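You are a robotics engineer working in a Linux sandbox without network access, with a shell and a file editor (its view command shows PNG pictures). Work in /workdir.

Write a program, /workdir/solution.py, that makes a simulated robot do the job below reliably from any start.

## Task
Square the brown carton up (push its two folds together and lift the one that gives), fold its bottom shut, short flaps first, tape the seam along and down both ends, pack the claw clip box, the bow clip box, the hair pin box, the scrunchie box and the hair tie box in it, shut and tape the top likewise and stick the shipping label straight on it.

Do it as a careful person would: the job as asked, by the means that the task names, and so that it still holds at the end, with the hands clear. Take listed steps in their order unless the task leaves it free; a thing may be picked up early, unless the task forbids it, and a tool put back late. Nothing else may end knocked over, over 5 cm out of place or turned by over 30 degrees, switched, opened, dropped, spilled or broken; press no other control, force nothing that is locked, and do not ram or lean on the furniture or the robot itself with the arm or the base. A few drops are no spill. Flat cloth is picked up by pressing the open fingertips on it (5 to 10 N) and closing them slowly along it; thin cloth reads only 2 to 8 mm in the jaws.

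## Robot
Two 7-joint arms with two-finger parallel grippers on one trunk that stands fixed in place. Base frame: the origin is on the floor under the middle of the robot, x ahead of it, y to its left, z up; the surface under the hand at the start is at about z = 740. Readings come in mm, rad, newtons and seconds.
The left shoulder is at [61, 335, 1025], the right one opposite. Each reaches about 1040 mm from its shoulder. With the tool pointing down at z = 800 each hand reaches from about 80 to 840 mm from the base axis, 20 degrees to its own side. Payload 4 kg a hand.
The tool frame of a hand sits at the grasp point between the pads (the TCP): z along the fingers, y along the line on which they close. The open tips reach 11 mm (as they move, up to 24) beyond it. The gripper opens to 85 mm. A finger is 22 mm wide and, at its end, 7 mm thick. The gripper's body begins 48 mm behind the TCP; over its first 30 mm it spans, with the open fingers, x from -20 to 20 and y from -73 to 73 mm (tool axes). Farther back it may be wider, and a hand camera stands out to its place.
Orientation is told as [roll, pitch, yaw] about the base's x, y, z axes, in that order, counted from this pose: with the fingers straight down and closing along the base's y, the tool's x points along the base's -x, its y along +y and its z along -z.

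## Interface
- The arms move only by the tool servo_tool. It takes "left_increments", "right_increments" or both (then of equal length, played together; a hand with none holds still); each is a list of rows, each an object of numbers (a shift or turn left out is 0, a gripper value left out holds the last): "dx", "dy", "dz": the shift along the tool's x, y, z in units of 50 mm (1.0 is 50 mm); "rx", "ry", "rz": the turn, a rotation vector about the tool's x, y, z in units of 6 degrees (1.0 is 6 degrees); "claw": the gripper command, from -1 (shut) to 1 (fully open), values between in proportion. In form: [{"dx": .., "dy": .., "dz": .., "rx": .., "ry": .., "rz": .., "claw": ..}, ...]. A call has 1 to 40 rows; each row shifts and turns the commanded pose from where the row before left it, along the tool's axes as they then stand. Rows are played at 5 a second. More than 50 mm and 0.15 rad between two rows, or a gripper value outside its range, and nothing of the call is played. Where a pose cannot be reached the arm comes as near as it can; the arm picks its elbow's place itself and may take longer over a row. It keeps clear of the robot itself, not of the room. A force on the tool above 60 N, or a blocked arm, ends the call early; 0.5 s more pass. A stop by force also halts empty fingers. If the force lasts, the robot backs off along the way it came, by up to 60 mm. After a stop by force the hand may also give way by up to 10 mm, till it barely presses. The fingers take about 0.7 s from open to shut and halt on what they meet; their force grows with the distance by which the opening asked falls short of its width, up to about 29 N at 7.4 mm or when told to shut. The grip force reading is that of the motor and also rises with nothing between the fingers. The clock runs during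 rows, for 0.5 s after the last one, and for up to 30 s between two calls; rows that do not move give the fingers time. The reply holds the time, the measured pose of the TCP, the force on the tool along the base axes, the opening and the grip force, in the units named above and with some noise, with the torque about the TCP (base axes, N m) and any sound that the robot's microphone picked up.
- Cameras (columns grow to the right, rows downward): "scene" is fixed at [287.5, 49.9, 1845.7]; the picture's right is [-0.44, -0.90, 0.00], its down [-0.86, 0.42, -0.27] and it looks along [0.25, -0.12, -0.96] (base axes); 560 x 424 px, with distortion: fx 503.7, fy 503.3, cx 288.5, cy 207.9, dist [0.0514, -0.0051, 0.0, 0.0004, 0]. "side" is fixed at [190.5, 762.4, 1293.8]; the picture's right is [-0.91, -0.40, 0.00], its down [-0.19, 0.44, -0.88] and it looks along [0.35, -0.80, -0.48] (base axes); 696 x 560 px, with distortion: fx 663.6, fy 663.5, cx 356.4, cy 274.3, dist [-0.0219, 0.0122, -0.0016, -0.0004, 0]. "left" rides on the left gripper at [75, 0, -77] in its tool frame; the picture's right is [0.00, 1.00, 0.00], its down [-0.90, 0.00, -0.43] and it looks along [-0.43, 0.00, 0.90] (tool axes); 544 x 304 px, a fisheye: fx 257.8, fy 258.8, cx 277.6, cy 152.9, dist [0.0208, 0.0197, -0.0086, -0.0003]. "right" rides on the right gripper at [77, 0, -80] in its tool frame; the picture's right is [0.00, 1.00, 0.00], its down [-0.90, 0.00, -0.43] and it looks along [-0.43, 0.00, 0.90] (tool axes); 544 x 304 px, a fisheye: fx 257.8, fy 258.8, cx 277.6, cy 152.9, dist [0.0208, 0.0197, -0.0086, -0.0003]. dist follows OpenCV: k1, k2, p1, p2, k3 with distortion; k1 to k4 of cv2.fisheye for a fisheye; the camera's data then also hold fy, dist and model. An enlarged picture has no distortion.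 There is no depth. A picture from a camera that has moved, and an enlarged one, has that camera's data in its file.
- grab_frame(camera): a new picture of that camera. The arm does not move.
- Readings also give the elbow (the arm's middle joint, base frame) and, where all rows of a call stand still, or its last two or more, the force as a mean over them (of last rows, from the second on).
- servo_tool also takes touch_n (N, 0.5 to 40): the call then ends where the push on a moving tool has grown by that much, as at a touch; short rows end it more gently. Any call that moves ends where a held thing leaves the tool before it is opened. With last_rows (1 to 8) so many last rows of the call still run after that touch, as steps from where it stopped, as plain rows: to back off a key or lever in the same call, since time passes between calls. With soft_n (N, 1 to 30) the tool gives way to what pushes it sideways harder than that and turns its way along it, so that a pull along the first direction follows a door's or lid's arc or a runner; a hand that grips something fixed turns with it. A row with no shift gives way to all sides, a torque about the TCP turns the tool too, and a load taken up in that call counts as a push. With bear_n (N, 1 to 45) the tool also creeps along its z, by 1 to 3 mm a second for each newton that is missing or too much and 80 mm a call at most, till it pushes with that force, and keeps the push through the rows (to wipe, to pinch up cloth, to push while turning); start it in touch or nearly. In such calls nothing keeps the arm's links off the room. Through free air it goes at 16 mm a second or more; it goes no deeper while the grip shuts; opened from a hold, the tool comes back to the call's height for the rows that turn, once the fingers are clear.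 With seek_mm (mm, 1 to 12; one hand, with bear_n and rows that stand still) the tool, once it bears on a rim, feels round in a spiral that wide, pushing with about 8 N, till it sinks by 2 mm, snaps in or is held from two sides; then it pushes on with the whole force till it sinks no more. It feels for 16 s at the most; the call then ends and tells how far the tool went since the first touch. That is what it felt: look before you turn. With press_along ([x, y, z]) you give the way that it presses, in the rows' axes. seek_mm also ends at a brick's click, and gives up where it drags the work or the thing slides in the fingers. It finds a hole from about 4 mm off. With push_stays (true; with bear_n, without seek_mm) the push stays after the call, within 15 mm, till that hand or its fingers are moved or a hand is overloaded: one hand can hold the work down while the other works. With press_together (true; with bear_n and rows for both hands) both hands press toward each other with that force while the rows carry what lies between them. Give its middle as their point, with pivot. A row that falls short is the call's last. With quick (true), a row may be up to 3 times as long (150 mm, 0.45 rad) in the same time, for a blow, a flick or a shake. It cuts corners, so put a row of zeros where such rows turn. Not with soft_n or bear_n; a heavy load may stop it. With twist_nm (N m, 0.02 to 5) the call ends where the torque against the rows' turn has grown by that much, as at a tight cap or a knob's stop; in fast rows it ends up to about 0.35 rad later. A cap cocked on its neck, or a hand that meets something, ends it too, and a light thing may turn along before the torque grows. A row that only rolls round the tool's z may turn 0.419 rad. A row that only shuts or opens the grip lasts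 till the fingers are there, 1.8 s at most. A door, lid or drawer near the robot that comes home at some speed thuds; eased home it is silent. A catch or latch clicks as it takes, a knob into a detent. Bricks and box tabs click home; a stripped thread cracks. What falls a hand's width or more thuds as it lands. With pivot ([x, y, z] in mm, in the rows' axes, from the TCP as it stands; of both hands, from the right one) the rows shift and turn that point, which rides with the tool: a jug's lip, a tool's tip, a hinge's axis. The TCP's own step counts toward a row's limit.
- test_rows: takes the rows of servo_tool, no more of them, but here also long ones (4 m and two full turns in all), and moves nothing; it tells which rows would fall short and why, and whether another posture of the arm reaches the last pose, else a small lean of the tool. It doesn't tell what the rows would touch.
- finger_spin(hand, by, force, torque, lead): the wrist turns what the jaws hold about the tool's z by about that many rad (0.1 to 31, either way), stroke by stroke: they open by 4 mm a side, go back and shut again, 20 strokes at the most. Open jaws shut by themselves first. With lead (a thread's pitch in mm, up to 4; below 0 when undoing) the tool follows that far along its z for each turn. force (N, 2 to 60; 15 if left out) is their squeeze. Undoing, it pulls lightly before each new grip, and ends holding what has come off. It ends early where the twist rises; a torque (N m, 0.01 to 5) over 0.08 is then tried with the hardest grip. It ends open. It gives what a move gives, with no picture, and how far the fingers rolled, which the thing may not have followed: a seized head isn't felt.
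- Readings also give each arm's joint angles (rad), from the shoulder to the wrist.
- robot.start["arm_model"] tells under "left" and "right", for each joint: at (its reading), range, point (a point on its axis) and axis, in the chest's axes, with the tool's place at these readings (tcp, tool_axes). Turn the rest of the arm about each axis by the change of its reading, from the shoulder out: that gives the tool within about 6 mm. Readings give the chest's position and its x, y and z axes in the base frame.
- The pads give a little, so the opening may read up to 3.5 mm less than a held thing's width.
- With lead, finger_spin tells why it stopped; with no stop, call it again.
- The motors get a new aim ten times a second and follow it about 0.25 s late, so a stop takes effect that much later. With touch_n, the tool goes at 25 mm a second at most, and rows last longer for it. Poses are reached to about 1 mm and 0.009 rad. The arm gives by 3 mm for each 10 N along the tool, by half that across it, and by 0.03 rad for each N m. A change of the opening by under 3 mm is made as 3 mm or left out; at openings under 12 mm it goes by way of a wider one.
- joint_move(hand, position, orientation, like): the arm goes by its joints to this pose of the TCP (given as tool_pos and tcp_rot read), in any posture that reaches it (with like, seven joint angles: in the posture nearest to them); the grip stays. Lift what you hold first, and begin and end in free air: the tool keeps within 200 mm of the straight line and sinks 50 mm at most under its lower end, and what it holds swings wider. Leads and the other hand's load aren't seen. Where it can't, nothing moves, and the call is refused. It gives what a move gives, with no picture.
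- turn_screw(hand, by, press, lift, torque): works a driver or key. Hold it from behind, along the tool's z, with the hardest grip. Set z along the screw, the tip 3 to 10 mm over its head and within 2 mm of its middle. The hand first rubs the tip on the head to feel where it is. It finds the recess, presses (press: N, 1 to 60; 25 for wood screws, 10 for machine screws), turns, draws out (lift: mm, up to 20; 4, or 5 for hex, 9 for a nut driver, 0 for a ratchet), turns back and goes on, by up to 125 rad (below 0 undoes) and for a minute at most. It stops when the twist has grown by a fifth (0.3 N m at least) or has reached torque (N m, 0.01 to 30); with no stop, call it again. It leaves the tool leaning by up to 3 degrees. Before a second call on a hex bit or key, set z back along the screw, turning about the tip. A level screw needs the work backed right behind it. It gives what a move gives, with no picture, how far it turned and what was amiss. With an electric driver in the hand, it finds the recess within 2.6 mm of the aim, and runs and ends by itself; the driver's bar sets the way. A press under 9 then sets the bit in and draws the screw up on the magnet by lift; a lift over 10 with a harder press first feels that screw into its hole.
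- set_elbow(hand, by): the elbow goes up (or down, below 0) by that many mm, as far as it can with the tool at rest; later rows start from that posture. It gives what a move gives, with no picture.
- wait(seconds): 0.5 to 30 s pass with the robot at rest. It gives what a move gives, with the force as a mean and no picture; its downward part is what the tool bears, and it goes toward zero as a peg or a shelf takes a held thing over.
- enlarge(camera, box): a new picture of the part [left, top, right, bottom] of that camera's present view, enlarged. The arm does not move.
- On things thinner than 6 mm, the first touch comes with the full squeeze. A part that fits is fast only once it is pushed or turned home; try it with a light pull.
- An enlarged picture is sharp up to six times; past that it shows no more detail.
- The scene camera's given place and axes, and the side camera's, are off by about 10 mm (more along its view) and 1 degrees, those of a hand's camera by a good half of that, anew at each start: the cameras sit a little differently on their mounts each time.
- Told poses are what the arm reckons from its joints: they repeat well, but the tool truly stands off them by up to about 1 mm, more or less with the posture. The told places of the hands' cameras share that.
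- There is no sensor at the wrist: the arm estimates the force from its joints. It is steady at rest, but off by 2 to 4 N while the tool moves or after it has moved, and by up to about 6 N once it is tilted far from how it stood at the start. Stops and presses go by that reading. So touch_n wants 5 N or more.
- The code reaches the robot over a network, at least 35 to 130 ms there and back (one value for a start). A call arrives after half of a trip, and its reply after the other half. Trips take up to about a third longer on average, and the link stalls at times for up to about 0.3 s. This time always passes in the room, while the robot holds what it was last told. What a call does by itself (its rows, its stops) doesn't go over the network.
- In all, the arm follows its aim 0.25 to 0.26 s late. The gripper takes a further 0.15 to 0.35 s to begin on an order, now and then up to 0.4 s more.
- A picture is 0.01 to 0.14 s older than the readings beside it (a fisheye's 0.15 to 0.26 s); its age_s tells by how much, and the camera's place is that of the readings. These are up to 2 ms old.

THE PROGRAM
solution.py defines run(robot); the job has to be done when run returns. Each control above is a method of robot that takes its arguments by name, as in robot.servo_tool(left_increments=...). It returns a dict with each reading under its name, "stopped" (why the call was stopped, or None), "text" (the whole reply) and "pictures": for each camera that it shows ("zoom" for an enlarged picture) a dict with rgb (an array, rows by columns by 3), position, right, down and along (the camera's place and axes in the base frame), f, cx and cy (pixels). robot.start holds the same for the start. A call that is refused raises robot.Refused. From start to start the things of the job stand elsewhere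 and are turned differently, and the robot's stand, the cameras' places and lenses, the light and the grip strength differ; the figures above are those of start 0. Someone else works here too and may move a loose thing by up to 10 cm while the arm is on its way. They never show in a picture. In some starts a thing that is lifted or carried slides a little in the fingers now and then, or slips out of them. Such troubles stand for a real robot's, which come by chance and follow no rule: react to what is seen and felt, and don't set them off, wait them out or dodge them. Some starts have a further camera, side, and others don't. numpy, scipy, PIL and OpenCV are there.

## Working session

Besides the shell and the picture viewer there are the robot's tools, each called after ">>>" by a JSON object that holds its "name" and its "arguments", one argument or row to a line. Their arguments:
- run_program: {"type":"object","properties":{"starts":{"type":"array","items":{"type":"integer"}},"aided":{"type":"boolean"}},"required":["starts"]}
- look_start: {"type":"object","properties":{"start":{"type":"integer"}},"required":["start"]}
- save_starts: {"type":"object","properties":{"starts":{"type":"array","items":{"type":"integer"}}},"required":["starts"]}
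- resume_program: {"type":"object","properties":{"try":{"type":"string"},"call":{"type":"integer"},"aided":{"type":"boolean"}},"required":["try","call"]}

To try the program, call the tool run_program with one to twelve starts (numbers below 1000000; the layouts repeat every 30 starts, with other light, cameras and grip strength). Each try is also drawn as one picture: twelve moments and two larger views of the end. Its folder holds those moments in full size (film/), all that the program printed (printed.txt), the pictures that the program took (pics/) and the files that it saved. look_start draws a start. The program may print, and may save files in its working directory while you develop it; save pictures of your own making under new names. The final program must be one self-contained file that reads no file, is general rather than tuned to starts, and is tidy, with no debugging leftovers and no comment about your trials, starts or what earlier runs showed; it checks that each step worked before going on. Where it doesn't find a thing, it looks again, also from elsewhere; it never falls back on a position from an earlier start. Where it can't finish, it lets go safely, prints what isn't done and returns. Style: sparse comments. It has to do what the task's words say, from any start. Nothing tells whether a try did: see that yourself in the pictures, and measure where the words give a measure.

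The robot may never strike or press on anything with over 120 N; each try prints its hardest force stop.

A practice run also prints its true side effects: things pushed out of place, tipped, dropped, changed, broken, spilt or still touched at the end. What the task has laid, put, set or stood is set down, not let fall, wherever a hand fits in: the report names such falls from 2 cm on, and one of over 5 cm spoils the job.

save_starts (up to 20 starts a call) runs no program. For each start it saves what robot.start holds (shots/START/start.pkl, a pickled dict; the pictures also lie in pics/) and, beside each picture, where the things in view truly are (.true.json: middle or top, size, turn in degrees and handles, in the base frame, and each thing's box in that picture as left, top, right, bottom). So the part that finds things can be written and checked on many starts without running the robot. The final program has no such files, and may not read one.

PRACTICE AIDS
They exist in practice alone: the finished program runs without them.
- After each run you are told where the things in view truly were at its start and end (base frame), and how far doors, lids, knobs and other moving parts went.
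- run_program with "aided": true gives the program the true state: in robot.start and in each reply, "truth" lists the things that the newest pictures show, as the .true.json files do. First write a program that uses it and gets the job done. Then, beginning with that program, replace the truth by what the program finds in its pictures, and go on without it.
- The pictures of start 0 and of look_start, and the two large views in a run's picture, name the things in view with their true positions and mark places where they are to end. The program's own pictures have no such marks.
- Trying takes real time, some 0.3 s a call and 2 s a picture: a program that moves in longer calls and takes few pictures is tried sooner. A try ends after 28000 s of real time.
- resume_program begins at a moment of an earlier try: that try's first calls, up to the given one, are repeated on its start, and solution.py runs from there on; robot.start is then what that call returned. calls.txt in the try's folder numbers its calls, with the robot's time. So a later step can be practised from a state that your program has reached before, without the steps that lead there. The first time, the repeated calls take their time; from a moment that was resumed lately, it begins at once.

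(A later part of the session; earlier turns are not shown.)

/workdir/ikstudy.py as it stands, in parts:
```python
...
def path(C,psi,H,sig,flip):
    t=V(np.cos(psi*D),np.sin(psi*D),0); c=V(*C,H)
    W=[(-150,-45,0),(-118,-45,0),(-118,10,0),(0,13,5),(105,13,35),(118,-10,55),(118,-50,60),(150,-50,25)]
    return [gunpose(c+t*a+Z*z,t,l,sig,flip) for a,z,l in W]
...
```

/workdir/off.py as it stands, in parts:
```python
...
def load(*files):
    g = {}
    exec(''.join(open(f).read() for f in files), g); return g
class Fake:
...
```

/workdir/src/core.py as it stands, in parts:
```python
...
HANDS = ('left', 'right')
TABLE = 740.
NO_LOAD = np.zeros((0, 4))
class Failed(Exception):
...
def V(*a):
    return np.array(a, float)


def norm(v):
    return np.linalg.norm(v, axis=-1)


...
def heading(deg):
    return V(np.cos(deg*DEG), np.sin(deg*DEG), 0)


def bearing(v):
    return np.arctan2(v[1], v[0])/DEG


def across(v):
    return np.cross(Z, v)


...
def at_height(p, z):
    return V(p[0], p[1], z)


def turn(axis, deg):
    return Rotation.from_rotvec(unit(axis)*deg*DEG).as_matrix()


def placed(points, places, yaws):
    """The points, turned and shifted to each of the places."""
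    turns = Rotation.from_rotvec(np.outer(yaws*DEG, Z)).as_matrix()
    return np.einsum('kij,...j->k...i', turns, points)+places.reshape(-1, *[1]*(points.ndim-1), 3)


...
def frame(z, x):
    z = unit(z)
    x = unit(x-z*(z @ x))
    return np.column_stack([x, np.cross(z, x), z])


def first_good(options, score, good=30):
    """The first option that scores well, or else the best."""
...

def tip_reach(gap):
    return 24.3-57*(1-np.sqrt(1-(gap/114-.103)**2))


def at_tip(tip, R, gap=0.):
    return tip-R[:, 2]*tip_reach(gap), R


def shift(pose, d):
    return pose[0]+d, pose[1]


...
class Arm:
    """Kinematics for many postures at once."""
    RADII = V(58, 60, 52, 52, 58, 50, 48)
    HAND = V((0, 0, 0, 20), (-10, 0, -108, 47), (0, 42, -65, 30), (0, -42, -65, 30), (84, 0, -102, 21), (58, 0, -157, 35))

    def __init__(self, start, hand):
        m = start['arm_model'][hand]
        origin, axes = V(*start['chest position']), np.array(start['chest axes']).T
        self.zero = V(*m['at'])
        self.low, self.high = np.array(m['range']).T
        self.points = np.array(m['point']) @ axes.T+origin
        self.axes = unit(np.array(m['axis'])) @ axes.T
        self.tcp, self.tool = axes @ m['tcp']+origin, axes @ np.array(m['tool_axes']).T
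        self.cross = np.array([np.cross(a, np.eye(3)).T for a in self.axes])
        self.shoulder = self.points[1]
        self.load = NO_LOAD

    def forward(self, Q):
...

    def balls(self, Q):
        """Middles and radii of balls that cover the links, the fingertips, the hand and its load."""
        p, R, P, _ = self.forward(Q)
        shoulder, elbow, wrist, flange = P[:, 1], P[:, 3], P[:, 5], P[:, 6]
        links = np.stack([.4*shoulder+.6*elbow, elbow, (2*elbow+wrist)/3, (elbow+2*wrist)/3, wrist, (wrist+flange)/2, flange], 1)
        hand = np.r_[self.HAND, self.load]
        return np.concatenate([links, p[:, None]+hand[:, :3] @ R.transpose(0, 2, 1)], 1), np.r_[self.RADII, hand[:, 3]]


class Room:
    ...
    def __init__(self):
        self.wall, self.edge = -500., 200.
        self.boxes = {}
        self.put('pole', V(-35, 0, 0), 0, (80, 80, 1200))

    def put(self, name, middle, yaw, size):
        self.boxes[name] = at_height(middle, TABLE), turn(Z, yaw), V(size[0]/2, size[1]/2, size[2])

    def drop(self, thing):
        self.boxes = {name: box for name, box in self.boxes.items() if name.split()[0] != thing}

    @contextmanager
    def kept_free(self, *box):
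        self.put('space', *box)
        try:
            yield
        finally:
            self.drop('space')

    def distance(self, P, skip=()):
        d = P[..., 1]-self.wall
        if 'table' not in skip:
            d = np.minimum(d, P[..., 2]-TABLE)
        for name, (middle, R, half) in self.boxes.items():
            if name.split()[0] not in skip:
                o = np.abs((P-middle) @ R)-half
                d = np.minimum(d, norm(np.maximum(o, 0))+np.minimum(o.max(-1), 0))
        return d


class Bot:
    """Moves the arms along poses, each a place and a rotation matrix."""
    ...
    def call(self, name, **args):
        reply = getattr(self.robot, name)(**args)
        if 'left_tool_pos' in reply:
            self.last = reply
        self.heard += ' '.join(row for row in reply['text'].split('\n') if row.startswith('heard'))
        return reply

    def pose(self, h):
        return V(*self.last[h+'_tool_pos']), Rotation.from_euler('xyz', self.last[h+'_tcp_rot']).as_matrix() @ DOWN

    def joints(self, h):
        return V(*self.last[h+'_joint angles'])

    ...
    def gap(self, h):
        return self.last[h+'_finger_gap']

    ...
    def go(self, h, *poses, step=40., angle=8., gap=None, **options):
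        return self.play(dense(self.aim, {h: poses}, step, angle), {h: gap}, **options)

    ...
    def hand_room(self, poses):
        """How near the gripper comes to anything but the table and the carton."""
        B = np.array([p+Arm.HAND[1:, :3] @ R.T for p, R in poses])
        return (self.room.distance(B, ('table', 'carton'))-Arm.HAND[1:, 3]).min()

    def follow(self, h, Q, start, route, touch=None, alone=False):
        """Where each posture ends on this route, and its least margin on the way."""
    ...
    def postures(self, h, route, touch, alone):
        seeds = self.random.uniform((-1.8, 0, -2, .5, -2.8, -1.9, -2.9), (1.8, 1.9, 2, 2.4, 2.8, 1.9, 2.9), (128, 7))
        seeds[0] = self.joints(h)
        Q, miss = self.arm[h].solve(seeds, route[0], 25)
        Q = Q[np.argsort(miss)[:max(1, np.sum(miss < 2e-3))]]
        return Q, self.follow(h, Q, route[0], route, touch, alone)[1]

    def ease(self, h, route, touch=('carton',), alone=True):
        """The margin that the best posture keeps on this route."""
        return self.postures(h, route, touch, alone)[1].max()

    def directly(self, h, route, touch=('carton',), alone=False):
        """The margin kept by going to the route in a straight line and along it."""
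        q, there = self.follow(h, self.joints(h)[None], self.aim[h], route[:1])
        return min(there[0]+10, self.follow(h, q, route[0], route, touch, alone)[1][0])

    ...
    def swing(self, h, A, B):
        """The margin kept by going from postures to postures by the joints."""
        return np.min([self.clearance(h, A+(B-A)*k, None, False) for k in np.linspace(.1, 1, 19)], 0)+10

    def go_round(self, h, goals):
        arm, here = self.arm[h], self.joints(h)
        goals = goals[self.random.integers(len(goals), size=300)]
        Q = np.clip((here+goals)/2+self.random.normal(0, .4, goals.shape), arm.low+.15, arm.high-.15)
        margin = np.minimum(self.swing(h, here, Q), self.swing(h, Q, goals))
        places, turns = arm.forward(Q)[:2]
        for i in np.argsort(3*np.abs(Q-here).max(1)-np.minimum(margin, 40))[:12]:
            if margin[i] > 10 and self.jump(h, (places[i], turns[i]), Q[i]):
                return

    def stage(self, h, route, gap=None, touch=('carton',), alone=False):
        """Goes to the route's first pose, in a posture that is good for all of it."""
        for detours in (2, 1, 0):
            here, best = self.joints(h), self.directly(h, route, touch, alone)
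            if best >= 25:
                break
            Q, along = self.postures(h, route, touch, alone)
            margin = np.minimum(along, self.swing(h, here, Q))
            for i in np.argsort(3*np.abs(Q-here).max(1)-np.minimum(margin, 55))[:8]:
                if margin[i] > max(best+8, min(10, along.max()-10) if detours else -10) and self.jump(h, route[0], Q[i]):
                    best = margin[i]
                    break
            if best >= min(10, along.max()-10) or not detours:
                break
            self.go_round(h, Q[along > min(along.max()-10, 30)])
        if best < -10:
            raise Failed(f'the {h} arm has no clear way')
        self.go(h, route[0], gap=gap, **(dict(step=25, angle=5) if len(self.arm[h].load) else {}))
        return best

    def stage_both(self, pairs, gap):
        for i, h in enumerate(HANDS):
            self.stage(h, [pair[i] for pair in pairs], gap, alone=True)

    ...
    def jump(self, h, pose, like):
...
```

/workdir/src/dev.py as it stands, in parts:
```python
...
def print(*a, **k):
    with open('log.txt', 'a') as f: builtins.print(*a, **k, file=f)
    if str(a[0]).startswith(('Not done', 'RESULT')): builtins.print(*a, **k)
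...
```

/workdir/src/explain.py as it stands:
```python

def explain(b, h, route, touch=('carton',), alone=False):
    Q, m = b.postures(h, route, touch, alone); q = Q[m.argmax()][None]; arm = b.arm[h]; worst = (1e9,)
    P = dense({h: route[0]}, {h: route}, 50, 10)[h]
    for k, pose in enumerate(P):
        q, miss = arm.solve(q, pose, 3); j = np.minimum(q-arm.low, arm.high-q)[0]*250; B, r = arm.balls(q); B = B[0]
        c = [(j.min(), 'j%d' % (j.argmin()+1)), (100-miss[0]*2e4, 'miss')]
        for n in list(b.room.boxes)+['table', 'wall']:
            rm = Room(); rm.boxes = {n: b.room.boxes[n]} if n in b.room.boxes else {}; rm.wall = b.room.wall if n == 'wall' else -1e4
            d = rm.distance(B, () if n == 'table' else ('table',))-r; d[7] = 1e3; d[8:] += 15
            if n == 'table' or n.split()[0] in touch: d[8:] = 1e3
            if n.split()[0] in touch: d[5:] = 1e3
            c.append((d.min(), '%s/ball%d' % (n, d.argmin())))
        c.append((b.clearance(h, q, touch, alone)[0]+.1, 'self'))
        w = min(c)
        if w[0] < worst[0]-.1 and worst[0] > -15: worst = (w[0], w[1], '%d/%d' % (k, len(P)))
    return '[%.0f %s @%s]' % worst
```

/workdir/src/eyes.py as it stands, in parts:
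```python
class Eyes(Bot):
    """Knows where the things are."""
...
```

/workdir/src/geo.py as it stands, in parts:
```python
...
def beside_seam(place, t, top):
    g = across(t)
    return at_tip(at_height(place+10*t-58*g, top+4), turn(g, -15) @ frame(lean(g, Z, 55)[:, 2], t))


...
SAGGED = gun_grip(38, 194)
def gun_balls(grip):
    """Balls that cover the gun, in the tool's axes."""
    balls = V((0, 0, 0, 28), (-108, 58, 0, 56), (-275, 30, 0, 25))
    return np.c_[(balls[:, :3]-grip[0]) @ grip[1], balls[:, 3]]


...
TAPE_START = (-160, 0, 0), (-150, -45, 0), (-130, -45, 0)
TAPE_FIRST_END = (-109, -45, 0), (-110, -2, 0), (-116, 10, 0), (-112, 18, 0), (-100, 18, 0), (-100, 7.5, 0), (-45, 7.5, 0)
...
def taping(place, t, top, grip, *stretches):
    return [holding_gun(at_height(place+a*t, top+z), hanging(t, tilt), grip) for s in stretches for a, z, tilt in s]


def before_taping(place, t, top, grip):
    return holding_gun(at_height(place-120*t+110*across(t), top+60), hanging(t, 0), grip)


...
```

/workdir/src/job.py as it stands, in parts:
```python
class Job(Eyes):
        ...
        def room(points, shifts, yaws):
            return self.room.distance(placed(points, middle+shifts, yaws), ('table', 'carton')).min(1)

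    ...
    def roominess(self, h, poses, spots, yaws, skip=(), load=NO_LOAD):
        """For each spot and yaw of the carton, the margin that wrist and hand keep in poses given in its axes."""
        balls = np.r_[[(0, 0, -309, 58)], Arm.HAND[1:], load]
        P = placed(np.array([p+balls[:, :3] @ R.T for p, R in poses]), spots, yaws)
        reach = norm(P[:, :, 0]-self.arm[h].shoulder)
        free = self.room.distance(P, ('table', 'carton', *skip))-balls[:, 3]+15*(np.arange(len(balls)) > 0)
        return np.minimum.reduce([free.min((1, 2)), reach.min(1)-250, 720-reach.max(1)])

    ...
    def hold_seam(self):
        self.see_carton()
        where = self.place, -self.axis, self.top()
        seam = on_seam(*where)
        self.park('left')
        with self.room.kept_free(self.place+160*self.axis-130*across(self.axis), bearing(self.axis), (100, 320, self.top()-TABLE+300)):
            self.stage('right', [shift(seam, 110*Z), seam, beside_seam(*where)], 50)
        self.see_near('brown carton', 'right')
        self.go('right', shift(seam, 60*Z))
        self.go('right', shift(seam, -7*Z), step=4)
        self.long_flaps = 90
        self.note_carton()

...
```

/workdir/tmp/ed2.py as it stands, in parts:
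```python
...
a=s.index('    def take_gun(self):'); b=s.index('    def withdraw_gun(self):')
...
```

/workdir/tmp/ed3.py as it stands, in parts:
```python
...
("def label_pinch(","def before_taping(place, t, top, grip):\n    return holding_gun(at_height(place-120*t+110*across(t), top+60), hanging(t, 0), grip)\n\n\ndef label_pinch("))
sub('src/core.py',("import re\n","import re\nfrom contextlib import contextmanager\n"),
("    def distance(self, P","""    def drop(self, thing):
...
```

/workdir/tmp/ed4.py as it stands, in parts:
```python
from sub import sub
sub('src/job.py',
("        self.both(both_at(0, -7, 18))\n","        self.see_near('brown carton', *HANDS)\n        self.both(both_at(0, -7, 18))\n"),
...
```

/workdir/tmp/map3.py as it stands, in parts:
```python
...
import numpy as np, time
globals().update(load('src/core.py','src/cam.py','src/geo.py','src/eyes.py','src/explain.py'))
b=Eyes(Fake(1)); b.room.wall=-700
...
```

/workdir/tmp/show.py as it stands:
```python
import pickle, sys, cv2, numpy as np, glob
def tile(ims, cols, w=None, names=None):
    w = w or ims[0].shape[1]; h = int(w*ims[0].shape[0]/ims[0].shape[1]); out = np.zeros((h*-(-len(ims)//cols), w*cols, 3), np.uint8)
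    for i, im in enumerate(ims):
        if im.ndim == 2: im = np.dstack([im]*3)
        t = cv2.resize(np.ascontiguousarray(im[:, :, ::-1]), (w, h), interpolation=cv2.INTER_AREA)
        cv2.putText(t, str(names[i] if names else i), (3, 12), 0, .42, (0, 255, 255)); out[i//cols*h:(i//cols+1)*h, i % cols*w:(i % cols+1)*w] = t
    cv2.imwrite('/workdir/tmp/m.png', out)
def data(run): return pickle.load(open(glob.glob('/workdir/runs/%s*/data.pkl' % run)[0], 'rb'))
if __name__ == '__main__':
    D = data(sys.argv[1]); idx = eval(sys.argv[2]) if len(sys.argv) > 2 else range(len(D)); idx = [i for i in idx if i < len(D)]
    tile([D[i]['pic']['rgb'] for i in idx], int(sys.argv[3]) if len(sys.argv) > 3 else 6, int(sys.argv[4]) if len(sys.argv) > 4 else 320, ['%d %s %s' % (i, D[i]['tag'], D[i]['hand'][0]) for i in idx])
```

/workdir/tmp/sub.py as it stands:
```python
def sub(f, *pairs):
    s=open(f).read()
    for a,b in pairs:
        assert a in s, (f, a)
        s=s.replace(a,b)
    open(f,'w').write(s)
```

View /workdir/tmp/m.png

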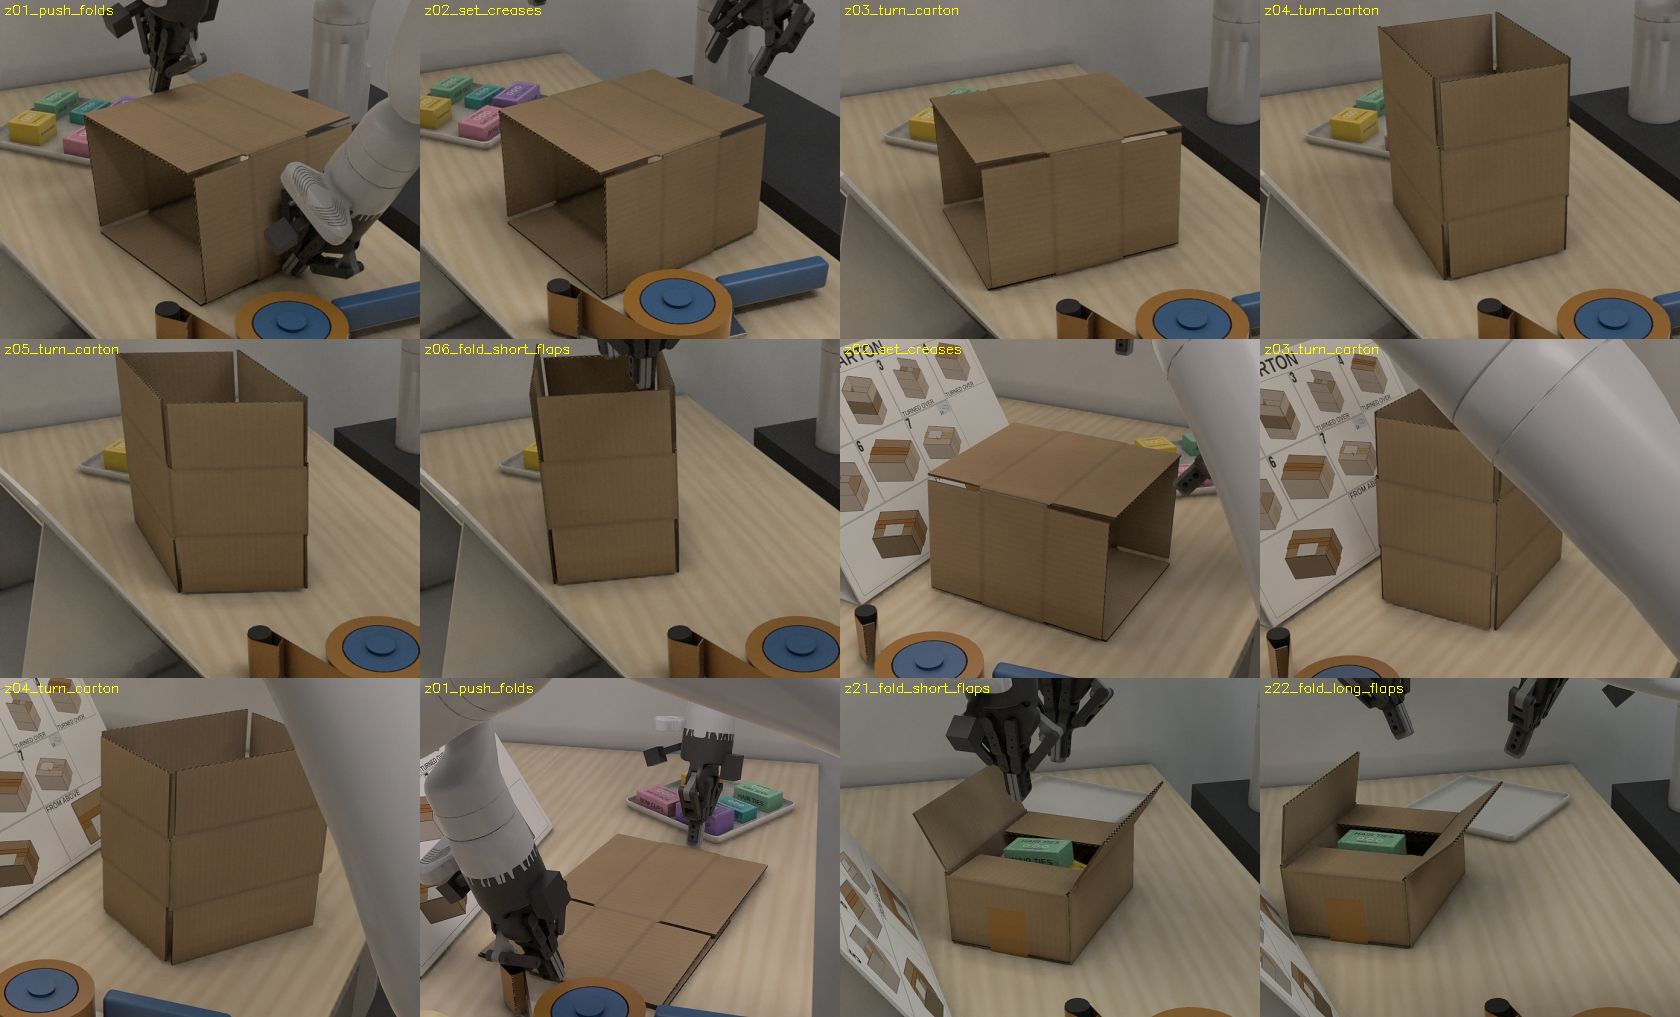

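```bash
cd /workdir; cat > tmp/tr.py <<'E'
import sys; sys.path.insert(0,'tmp')
from show import *
for run,t0,t1 in [a.split(':') for a in sys.argv[1:]]:
    D=data(run); print(run)
    for i,d in enumerate(D):
        if float(t0)<d['t']<float(t1):
            c=d['truth']['brown carton']; print(' ',i,d['tag'],d['hand'][0],round(d['t']),[int(v) for v in c['centre']],c['yaw'],'seen' if 'brown carton' in d['seen'] else 'stale', 'tcp',d['pose'][0].round())
E
python3 tmp/tr.py 059_start31:255:335 059_start45:225:300 059_start51:1000:1065 059_start58:935:985; awk '$2>228 && $2<284 {printf "%s:%s:%s ", $1,$2,substr($4,1,5)}' runs/059_start45/calls.txt; echo; awk '$2>262 && $2<316 {printf "%s:%s:%s ", $1,$2,substr($4,1,5)}' runs/059_start31/calls.txt; echo;  awk '$2>1004 && $2<1056 {printf "%s:%s:%s ", $1,$2,substr($4,1,5)}' runs/059_start51/calls.txt
```

```text
059_start31
  22 see_carton l 265 [395, -110, 861] -90.0 seen tcp [ 470.  -75. 1106.]
  23 see_near l 289 [425, -95, 861] -68.0 seen tcp [ 467.   58. 1001.]
  24 see_near r 290 [425, -95, 861] -68.0 seen tcp [ 478. -278. 1000.]
  25 see_carton l 314 [437, -103, 861] -90.0 seen tcp [ 441.  -93. 1107.]
  26 see_carton l 318 [437, -103, 861] -90.0 seen tcp [ 480. -102. 1107.]
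  27 see_near l 325 [437, -103, 861] -90.0 seen tcp [ 515.   31. 1021.]
  28 see_near r 326 [437, -103, 861] -90.0 seen tcp [ 513. -235. 1022.]
059_start45
  20 see_carton l 233 [401, -120, 861] -91.0 seen tcp [ 479.  -86. 1106.]
  21 see_near l 255 [338, -68, 861] -108.0 seen tcp [ 476.   48. 1001.]
  22 see_near r 256 [338, -68, 861] -108.0 seen tcp [ 483. -290. 1000.]
  23 see_carton l 280 [327, -37, 861] -126.0 seen tcp [ 450. -103. 1107.]
  24 see_carton l 283 [327, -37, 861] -126.0 seen tcp [ 361.  -61. 1106.]
  25 see_near l 295 [327, -37, 861] -126.0 seen tcp [ 468.   26. 1022.]
  26 see_near r 296 [327, -37, 861] -126.0 seen tcp [ 311. -190. 1021.]
059_start51
  82 see_carton l 1020 [560, -96, 787] -125.0 seen tcp [ 468.  -32. 1061.]
  83 see_near l 1032 [557, -82, 787] -120.0 seen tcp [386.  26. 921.]
  84 see_near r 1033 [557, -82, 787] -120.0 seen tcp [ 611. -133.  925.]
  85 see_carton l 1060 [667, -145, 787] -117.0 seen tcp [ 518.  -23. 1062.]
059_start58
  63 see_carton l 948 [548, -51, 787] -133.0 seen tcp [ 464.   23. 1061.]
  64 see_carton l 950 [548, -51, 787] -133.0 seen tcp [ 466.   25. 1062.]
  65 see_near l 960 [548, -51, 787] -133.0 seen tcp [448.  43. 955.]
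  66 see_near r 961 [548, -51, 787] -133.0 seen tcp [537. -40. 956.]
  67 see_carton r 982 [529, -32, 787] -133.0 seen tcp [ 467.   26. 1063.]
110:228.4:joint 111:229.2:servo 112:231.6:servo 113:232.7:wait 114:232.8:grab_ 115:232.8:grab_ 116:232.9:enlar 117:233.0:grab_ 118:238.7:servo 119:253.6:joint 120:254.3:servo 121:255.4:wait 122:255.4:grab_ 123:256.5:wait 124:256.6:grab_ 125:258.1:servo 126:259.1:servo 127:260.6:servo 128:265.0:servo 129:266.0:servo 130:268.1:servo 131:269.8:servo 132:271.2:servo 133:275.3:servo 134:278.5:servo 135:279.6:wait 136:279.6:grab_ 137:279.7:grab_ 138:279.8:enlar 139:279.9:grab_ 140:280.8:servo 141:281.9:servo 142:283.0:wait 143:283.1:grab_ 
130:263.5:servo 131:264.6:wait 132:264.7:grab_ 133:264.8:grab_ 134:264.9:enlar 135:265.1:grab_ 136:274.3:joint 137:275.6:servo 138:286.9:joint 139:287.7:servo 140:288.8:wait 141:288.9:grab_ 142:290.1:wait 143:290.2:grab_ 144:292.4:servo 145:294.1:servo 146:295.7:servo 147:300.2:servo 148:301.0:servo 149:302.4:servo 150:303.6:servo 151:305.1:servo 152:309.3:servo 153:312.5:servo 154:313.6:wait 155:313.8:grab_ 156:313.9:grab_ 157:314.0:enlar 158:314.1:grab_ 159:315.0:servo 
511:1005.4:servo 512:1005.5:grab_ 513:1005.5:enlar 514:1005.6:grab_ 515:1009.6:servo 516:1017.6:joint 517:1018.9:servo 518:1019.9:wait 519:1020.0:grab_ 520:1026.9:joint 521:1028.1:servo 522:1030.9:servo 523:1032.0:wait 524:1032.0:grab_ 525:1033.1:wait 526:1033.1:grab_ 527:1034.5:servo 528:1042.7:servo 529:1049.3:wait 530:1051.8:servo 531:1053.4:servo 532:1053.4:grab_ 533:1053.5:enlar 534:1053.6:grab_ 
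```

```bash
cd /workdir
cat > tmp/ed5.py <<'E'
from sub import sub
s=open('src/core.py').read()
a=s.index('    def stage(self, h'); b=s.index('    def stage_both(')
s=s[:a]+'''    def ladder(self, h, pose):
        """Poses above this one, from the lowest in which the hand is well clear of all things down to itself."""
        poses, balls = [], self.arm[h].hand()
        for z in range(0, 181, 30):
            poses.insert(0, shift(pose, z*Z))
            if (self.room.distance(poses[0][0]+balls[:, :3] @ pose[1].T)-balls[:, 3]).min() > 45:
                break
        return poses

    def stage(self, h, route, gap=None, touch=('carton',), alone=False):
        """Goes to the route's first pose, in a posture that is good for all of it."""
        first, pace = route[0], dict(step=25, angle=5) if len(self.arm[h].load) else {}
        best = self.directly(h, route, touch, alone)
        if best < 25:
            here = self.joints(h)[None]
            self.go(h, first_good(self.ladder(h, self.aim[h]), lambda p: self.follow(h, here, self.aim[h], [p], touch)[1][0], 5), **pace)
            enough = min(25, self.ease(h, route, touch, alone)-8)
            route = [first_good(self.ladder(h, first), lambda p: self.ease(h, [p]+route, touch, alone), enough)]+route
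            best = self.change_posture(h, route, touch, alone)
        self.go(h, route[0], first, gap=gap, **pace)
        return best

    def change_posture(self, h, route, touch, alone):
        for detours in (2, 1, 0):
            here, best = self.joints(h), self.directly(h, route, touch, alone)
            if best >= 25:
                return best
            Q, along = self.postures(h, route, touch, alone)
            margin, enough = np.minimum(along, self.swing(h, here, Q)), min(15, along.max()-10)
            for i in np.argsort(3*np.abs(Q-here).max(1)-np.minimum(margin, 55))[:8]:
                if margin[i] > max(best+8, enough if detours else -10) and self.jump(h, route[0], Q[i]):
                    return margin[i]
            if best >= (enough if detours else -10) and best >= -10:
                return best
            if detours:
                self.go_round(h, Q[along > min(along.max()-10, 30)])
        raise Failed(f'the {h} arm has no clear way')

'''+s[b:]
open('src/core.py','w').write(s)
sub('src/core.py',
("""        hand = np.r_[self.HAND, self.load]
""","""        hand = self.hand()
"""),
("    def balls(self, Q):","    def hand(self):\n        return np.r_[[(0, 0, 0, 22+.35*self.gap)], self.HAND, self.load]\n\n    def balls(self, Q):"),
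("HAND = V((0, 0, 0, 20), (-10","HAND = V((-10"),
("        self.load = NO_LOAD\n","        self.load, self.gap = NO_LOAD, 85.\n"),
("            self.last = reply\n","            self.last = reply\n            for h in HANDS:\n                self.arm[h].gap = self.gap(h)\n"),
("p+Arm.HAND[1:, :3] @ R.T","p+Arm.HAND[:, :3] @ R.T"),("-Arm.HAND[1:, 3]","-Arm.HAND[:, 3]"),
("for k in np.linspace(.1, 1, 19)], 0)+10","for k in np.linspace(.05, 1, 24)], 0)"),
("if margin[i] > 10 and self.jump","if margin[i] > 5 and self.jump"),
("""    def kept_free(self, *box):
        self.put('space', *box)
        try:
            yield
        finally:
            self.drop('space')
""","""    def kept_free(self, balls):
        self.balls = balls
        try:
            yield
        finally:
            self.balls = NO_LOAD
"""),
("        self.boxes = {}\n","        self.boxes, self.balls = {}, NO_LOAD\n"),
("""        return d


class Bot""","""        for ball in self.balls:
            d = np.minimum(d, norm(P-ball[:3])-ball[3])
        return d


class Bot"""),
("def tip_reach(",'''def balls_at(poses, balls):
    return np.array([np.c_[p+balls[:, :3] @ R.T, balls[:, 3]] for p, R in poses])


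def tip_reach('''),
("""        B = np.array([p+Arm.HAND[:, :3] @ R.T for p, R in poses])
        return (self.room.distance(B, ('table', 'carton'))-Arm.HAND[:, 3]).min()""","""        B = balls_at(poses, Arm.HAND)
        return (self.room.distance(B[..., :3], ('table', 'carton'))-B[..., 3]).min()"""),
("    RADII = ","    WRIST = V((0, 0, -309, 58), (0, 0, -215, 50))\n    RADII = "))
sub('src/job.py',
("balls = np.r_[[(0, 0, -309, 58)], Arm.HAND[1:], load]\n        P = placed(np.array([p+balls[:, :3] @ R.T for p, R in poses]), spots, yaws)","balls = np.r_[Arm.WRIST, Arm.HAND, load]\n        P = placed(balls_at(poses, balls)[..., :3], spots, yaws)"),
("(np.arange(len(balls)) > 0)","(np.arange(len(balls)) > 1)"),
("""        with self.room.kept_free(self.place+160*self.axis-130*across(self.axis), bearing(self.axis), (100, 320, self.top()-TABLE+300)):
            self.stage('right', [shift(seam, 110*Z), seam, beside_seam(*where)], 50)
""","""        passing = [before_taping(*where, SAGGED)]+taping(*where, SAGGED, TAPE_START[:1], TAPE_FIRST_END[3::3])
        self.stage('right', [shift(seam, 110*Z), seam, beside_seam(*where)], 50)
        with self.room.kept_free(balls_at(passing, np.r_[Arm.WRIST, Arm.HAND, gun_balls(SAGGED)]).reshape(-1, 4)):
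            print('light hold', int(self.directly('right', [seam])), explain(self, 'right', [seam]))
"""))
sub('src/explain.py',("        c.append((b.clearance","        if len(b.room.balls): c.append((min((norm(B[:7]-x[:3])-x[3]-r[:7]).min() for x in b.room.balls), 'space/ball%d' % np.min([norm(B[:7]-x[:3])-x[3]-r[:7] for x in b.room.balls], 0).argmin()))\n        c.append((b.clearance"))
E
PYTHONPATH=tmp python3 tmp/ed5.py; cat > tmp/map4.py <<'E'
import sys, os; os.environ['OMP_NUM_THREADS'] = '1'; sys.path.insert(0,'/workdir')
from off import *
import numpy as np, time
globals().update(load('src/core.py','src/cam.py','src/geo.py','src/eyes.py','src/explain.py'))
b=Eyes(Fake(1))
def hold(place,t,top,a,diag,tilt):
    d=turn(Z,diag)@t
    return at_tip(at_height(place+a*t,top),turn(across(d),-tilt)@frame(-Z,d),50)
for x,y,h,wall in ((470,-110,60,-660),(480,-110,52,-690),(490,-70,48,-690),(490,-10,44,-570),(490,0,52,-550),(490,-40,56,-580),(500,0,44,-520),(520,0,44,-540)):
    b.room.wall=wall; out=[]
    for opt in ((30,0,0),(60,0,0),(30,-40,-25),(30,0,-20),(30,40,25),(30,0,20)):
      o=[]
      for top in (909,835):
        where=V(x,y,740),heading(h),top
        passing=[before_taping(*where,SAGGED)]+taping(*where,SAGGED,TAPE_START[:1],TAPE_FIRST_END[3::3])
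        with b.room.kept_free(balls_at(passing,np.r_[Arm.WRIST,Arm.HAND,gun_balls(SAGGED)]).reshape(-1,4)):
            o.append(b.ease('right',[hold(*where,*opt)]))
      out.append('%4.0f %4.0f'%tuple(np.maximum(o,-99)))
    print(x,y,h,wall,' |'.join(out))
print(hold(V(0,0,740),X,835,30,-40,-25)[1][:,2], hold(V(0,0,740),X,835,30,40,25)[1][:,2])
E
python3 tmp/map4.py
```

```text
470 -110 60 -660    3    3 |  14   25 | -36  -24 |  -0  -16 |  -7   -7 | -54  -54
480 -110 52 -690    3    3 |  22   28 | -12   -4 |  -4   -4 |  -7   -7 | -54  -54
490 -70 48 -690    3    3 |  18   28 |   7   12 | -14   11 |  -7   -7 | -54  -54
490 -10 44 -570    3    3 |  10   27 |  15   40 | -32    5 |  -7   -7 | -54  -54
490 0 52 -550    3    3 |   9   27 | -46    6 | -40   -1 |  -7   -7 | -54  -54
490 -40 56 -580    3    3 |  14   28 | -28   -4 | -24    5 |  -7   -7 | -54  -54
500 0 44 -520    3    3 |   5   23 | -12   28 | -46   -9 |  -7   -7 | -54  -54
520 0 44 -540    2    3 |   0   20 | -99  -10 | -99  -28 |  -7   -7 | -54  -54
[-0.32374437  0.27165378 -0.90630779] [ 0.32374437  0.27165378 -0.90630779]
```

```bash
cd /workdir && ls && wc -l src/*.py && cat build.py
```

```text
__pycache__
build.py
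exp
ikstudy.py
mk.sh
mont.py
off.py
pics
runs
shots
sim.py
solution.py
src
start0
tmp
tools.py
    1 src/arms7.py
  135 src/base0.py
   43 src/calib0.py
   37 src/cam.py
  431 src/core.py
  304 src/core_old.py
   40 src/dev.py
   48 src/dev2.py
   18 src/explain.py
   54 src/eyes.py
  152 src/geo.py
  483 src/job.py
   38 src/kin0.py
    5 src/layouts.py
   69 src/mv0.py
   68 src/mv1.py
   67 src/see_truth.py
 1993 total
"""python3 build.py [truth|real|final] [KEY=VALUE ...] [resume=RUN:STEP]"""
import sys, glob, pickle, re, py_compile
mode = sys.argv[1]
files = dict(truth='core cam dev layouts geo eyes see_truth job dev2', real='core cam dev geo vision see job dev2', final='core cam geo vision see job')[mode].split()
s = ''.join(open(f'/workdir/src/{f}.py').read() for f in files)
for a in sys.argv[2:]:
    k, v = a.split('=', 1)
    if k == 'resume':
        r, n = v.split(':'); d = glob.glob(f'/workdir/runs/{r}*')[0]; t, blob = pickle.load(open(d+'/states.pkl', 'rb'))[int(n)]
        s += f'RESUME = {blob!r}\nFIRST = {n}\n'; print(d, 't', t)
        print(''.join([l for l in open(d+'/calls.txt') if any(abs(float(x)-t) < .11 for x in re.findall(r'\d+\.\d+', l)[:1])][-3:]))
    elif k == 'add': s += open(v).read()
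    else: s += f'{k} = {v}\n'
open('/workdir/solution.py', 'w').write(s); py_compile.compile('/workdir/solution.py', doraise=True)
```

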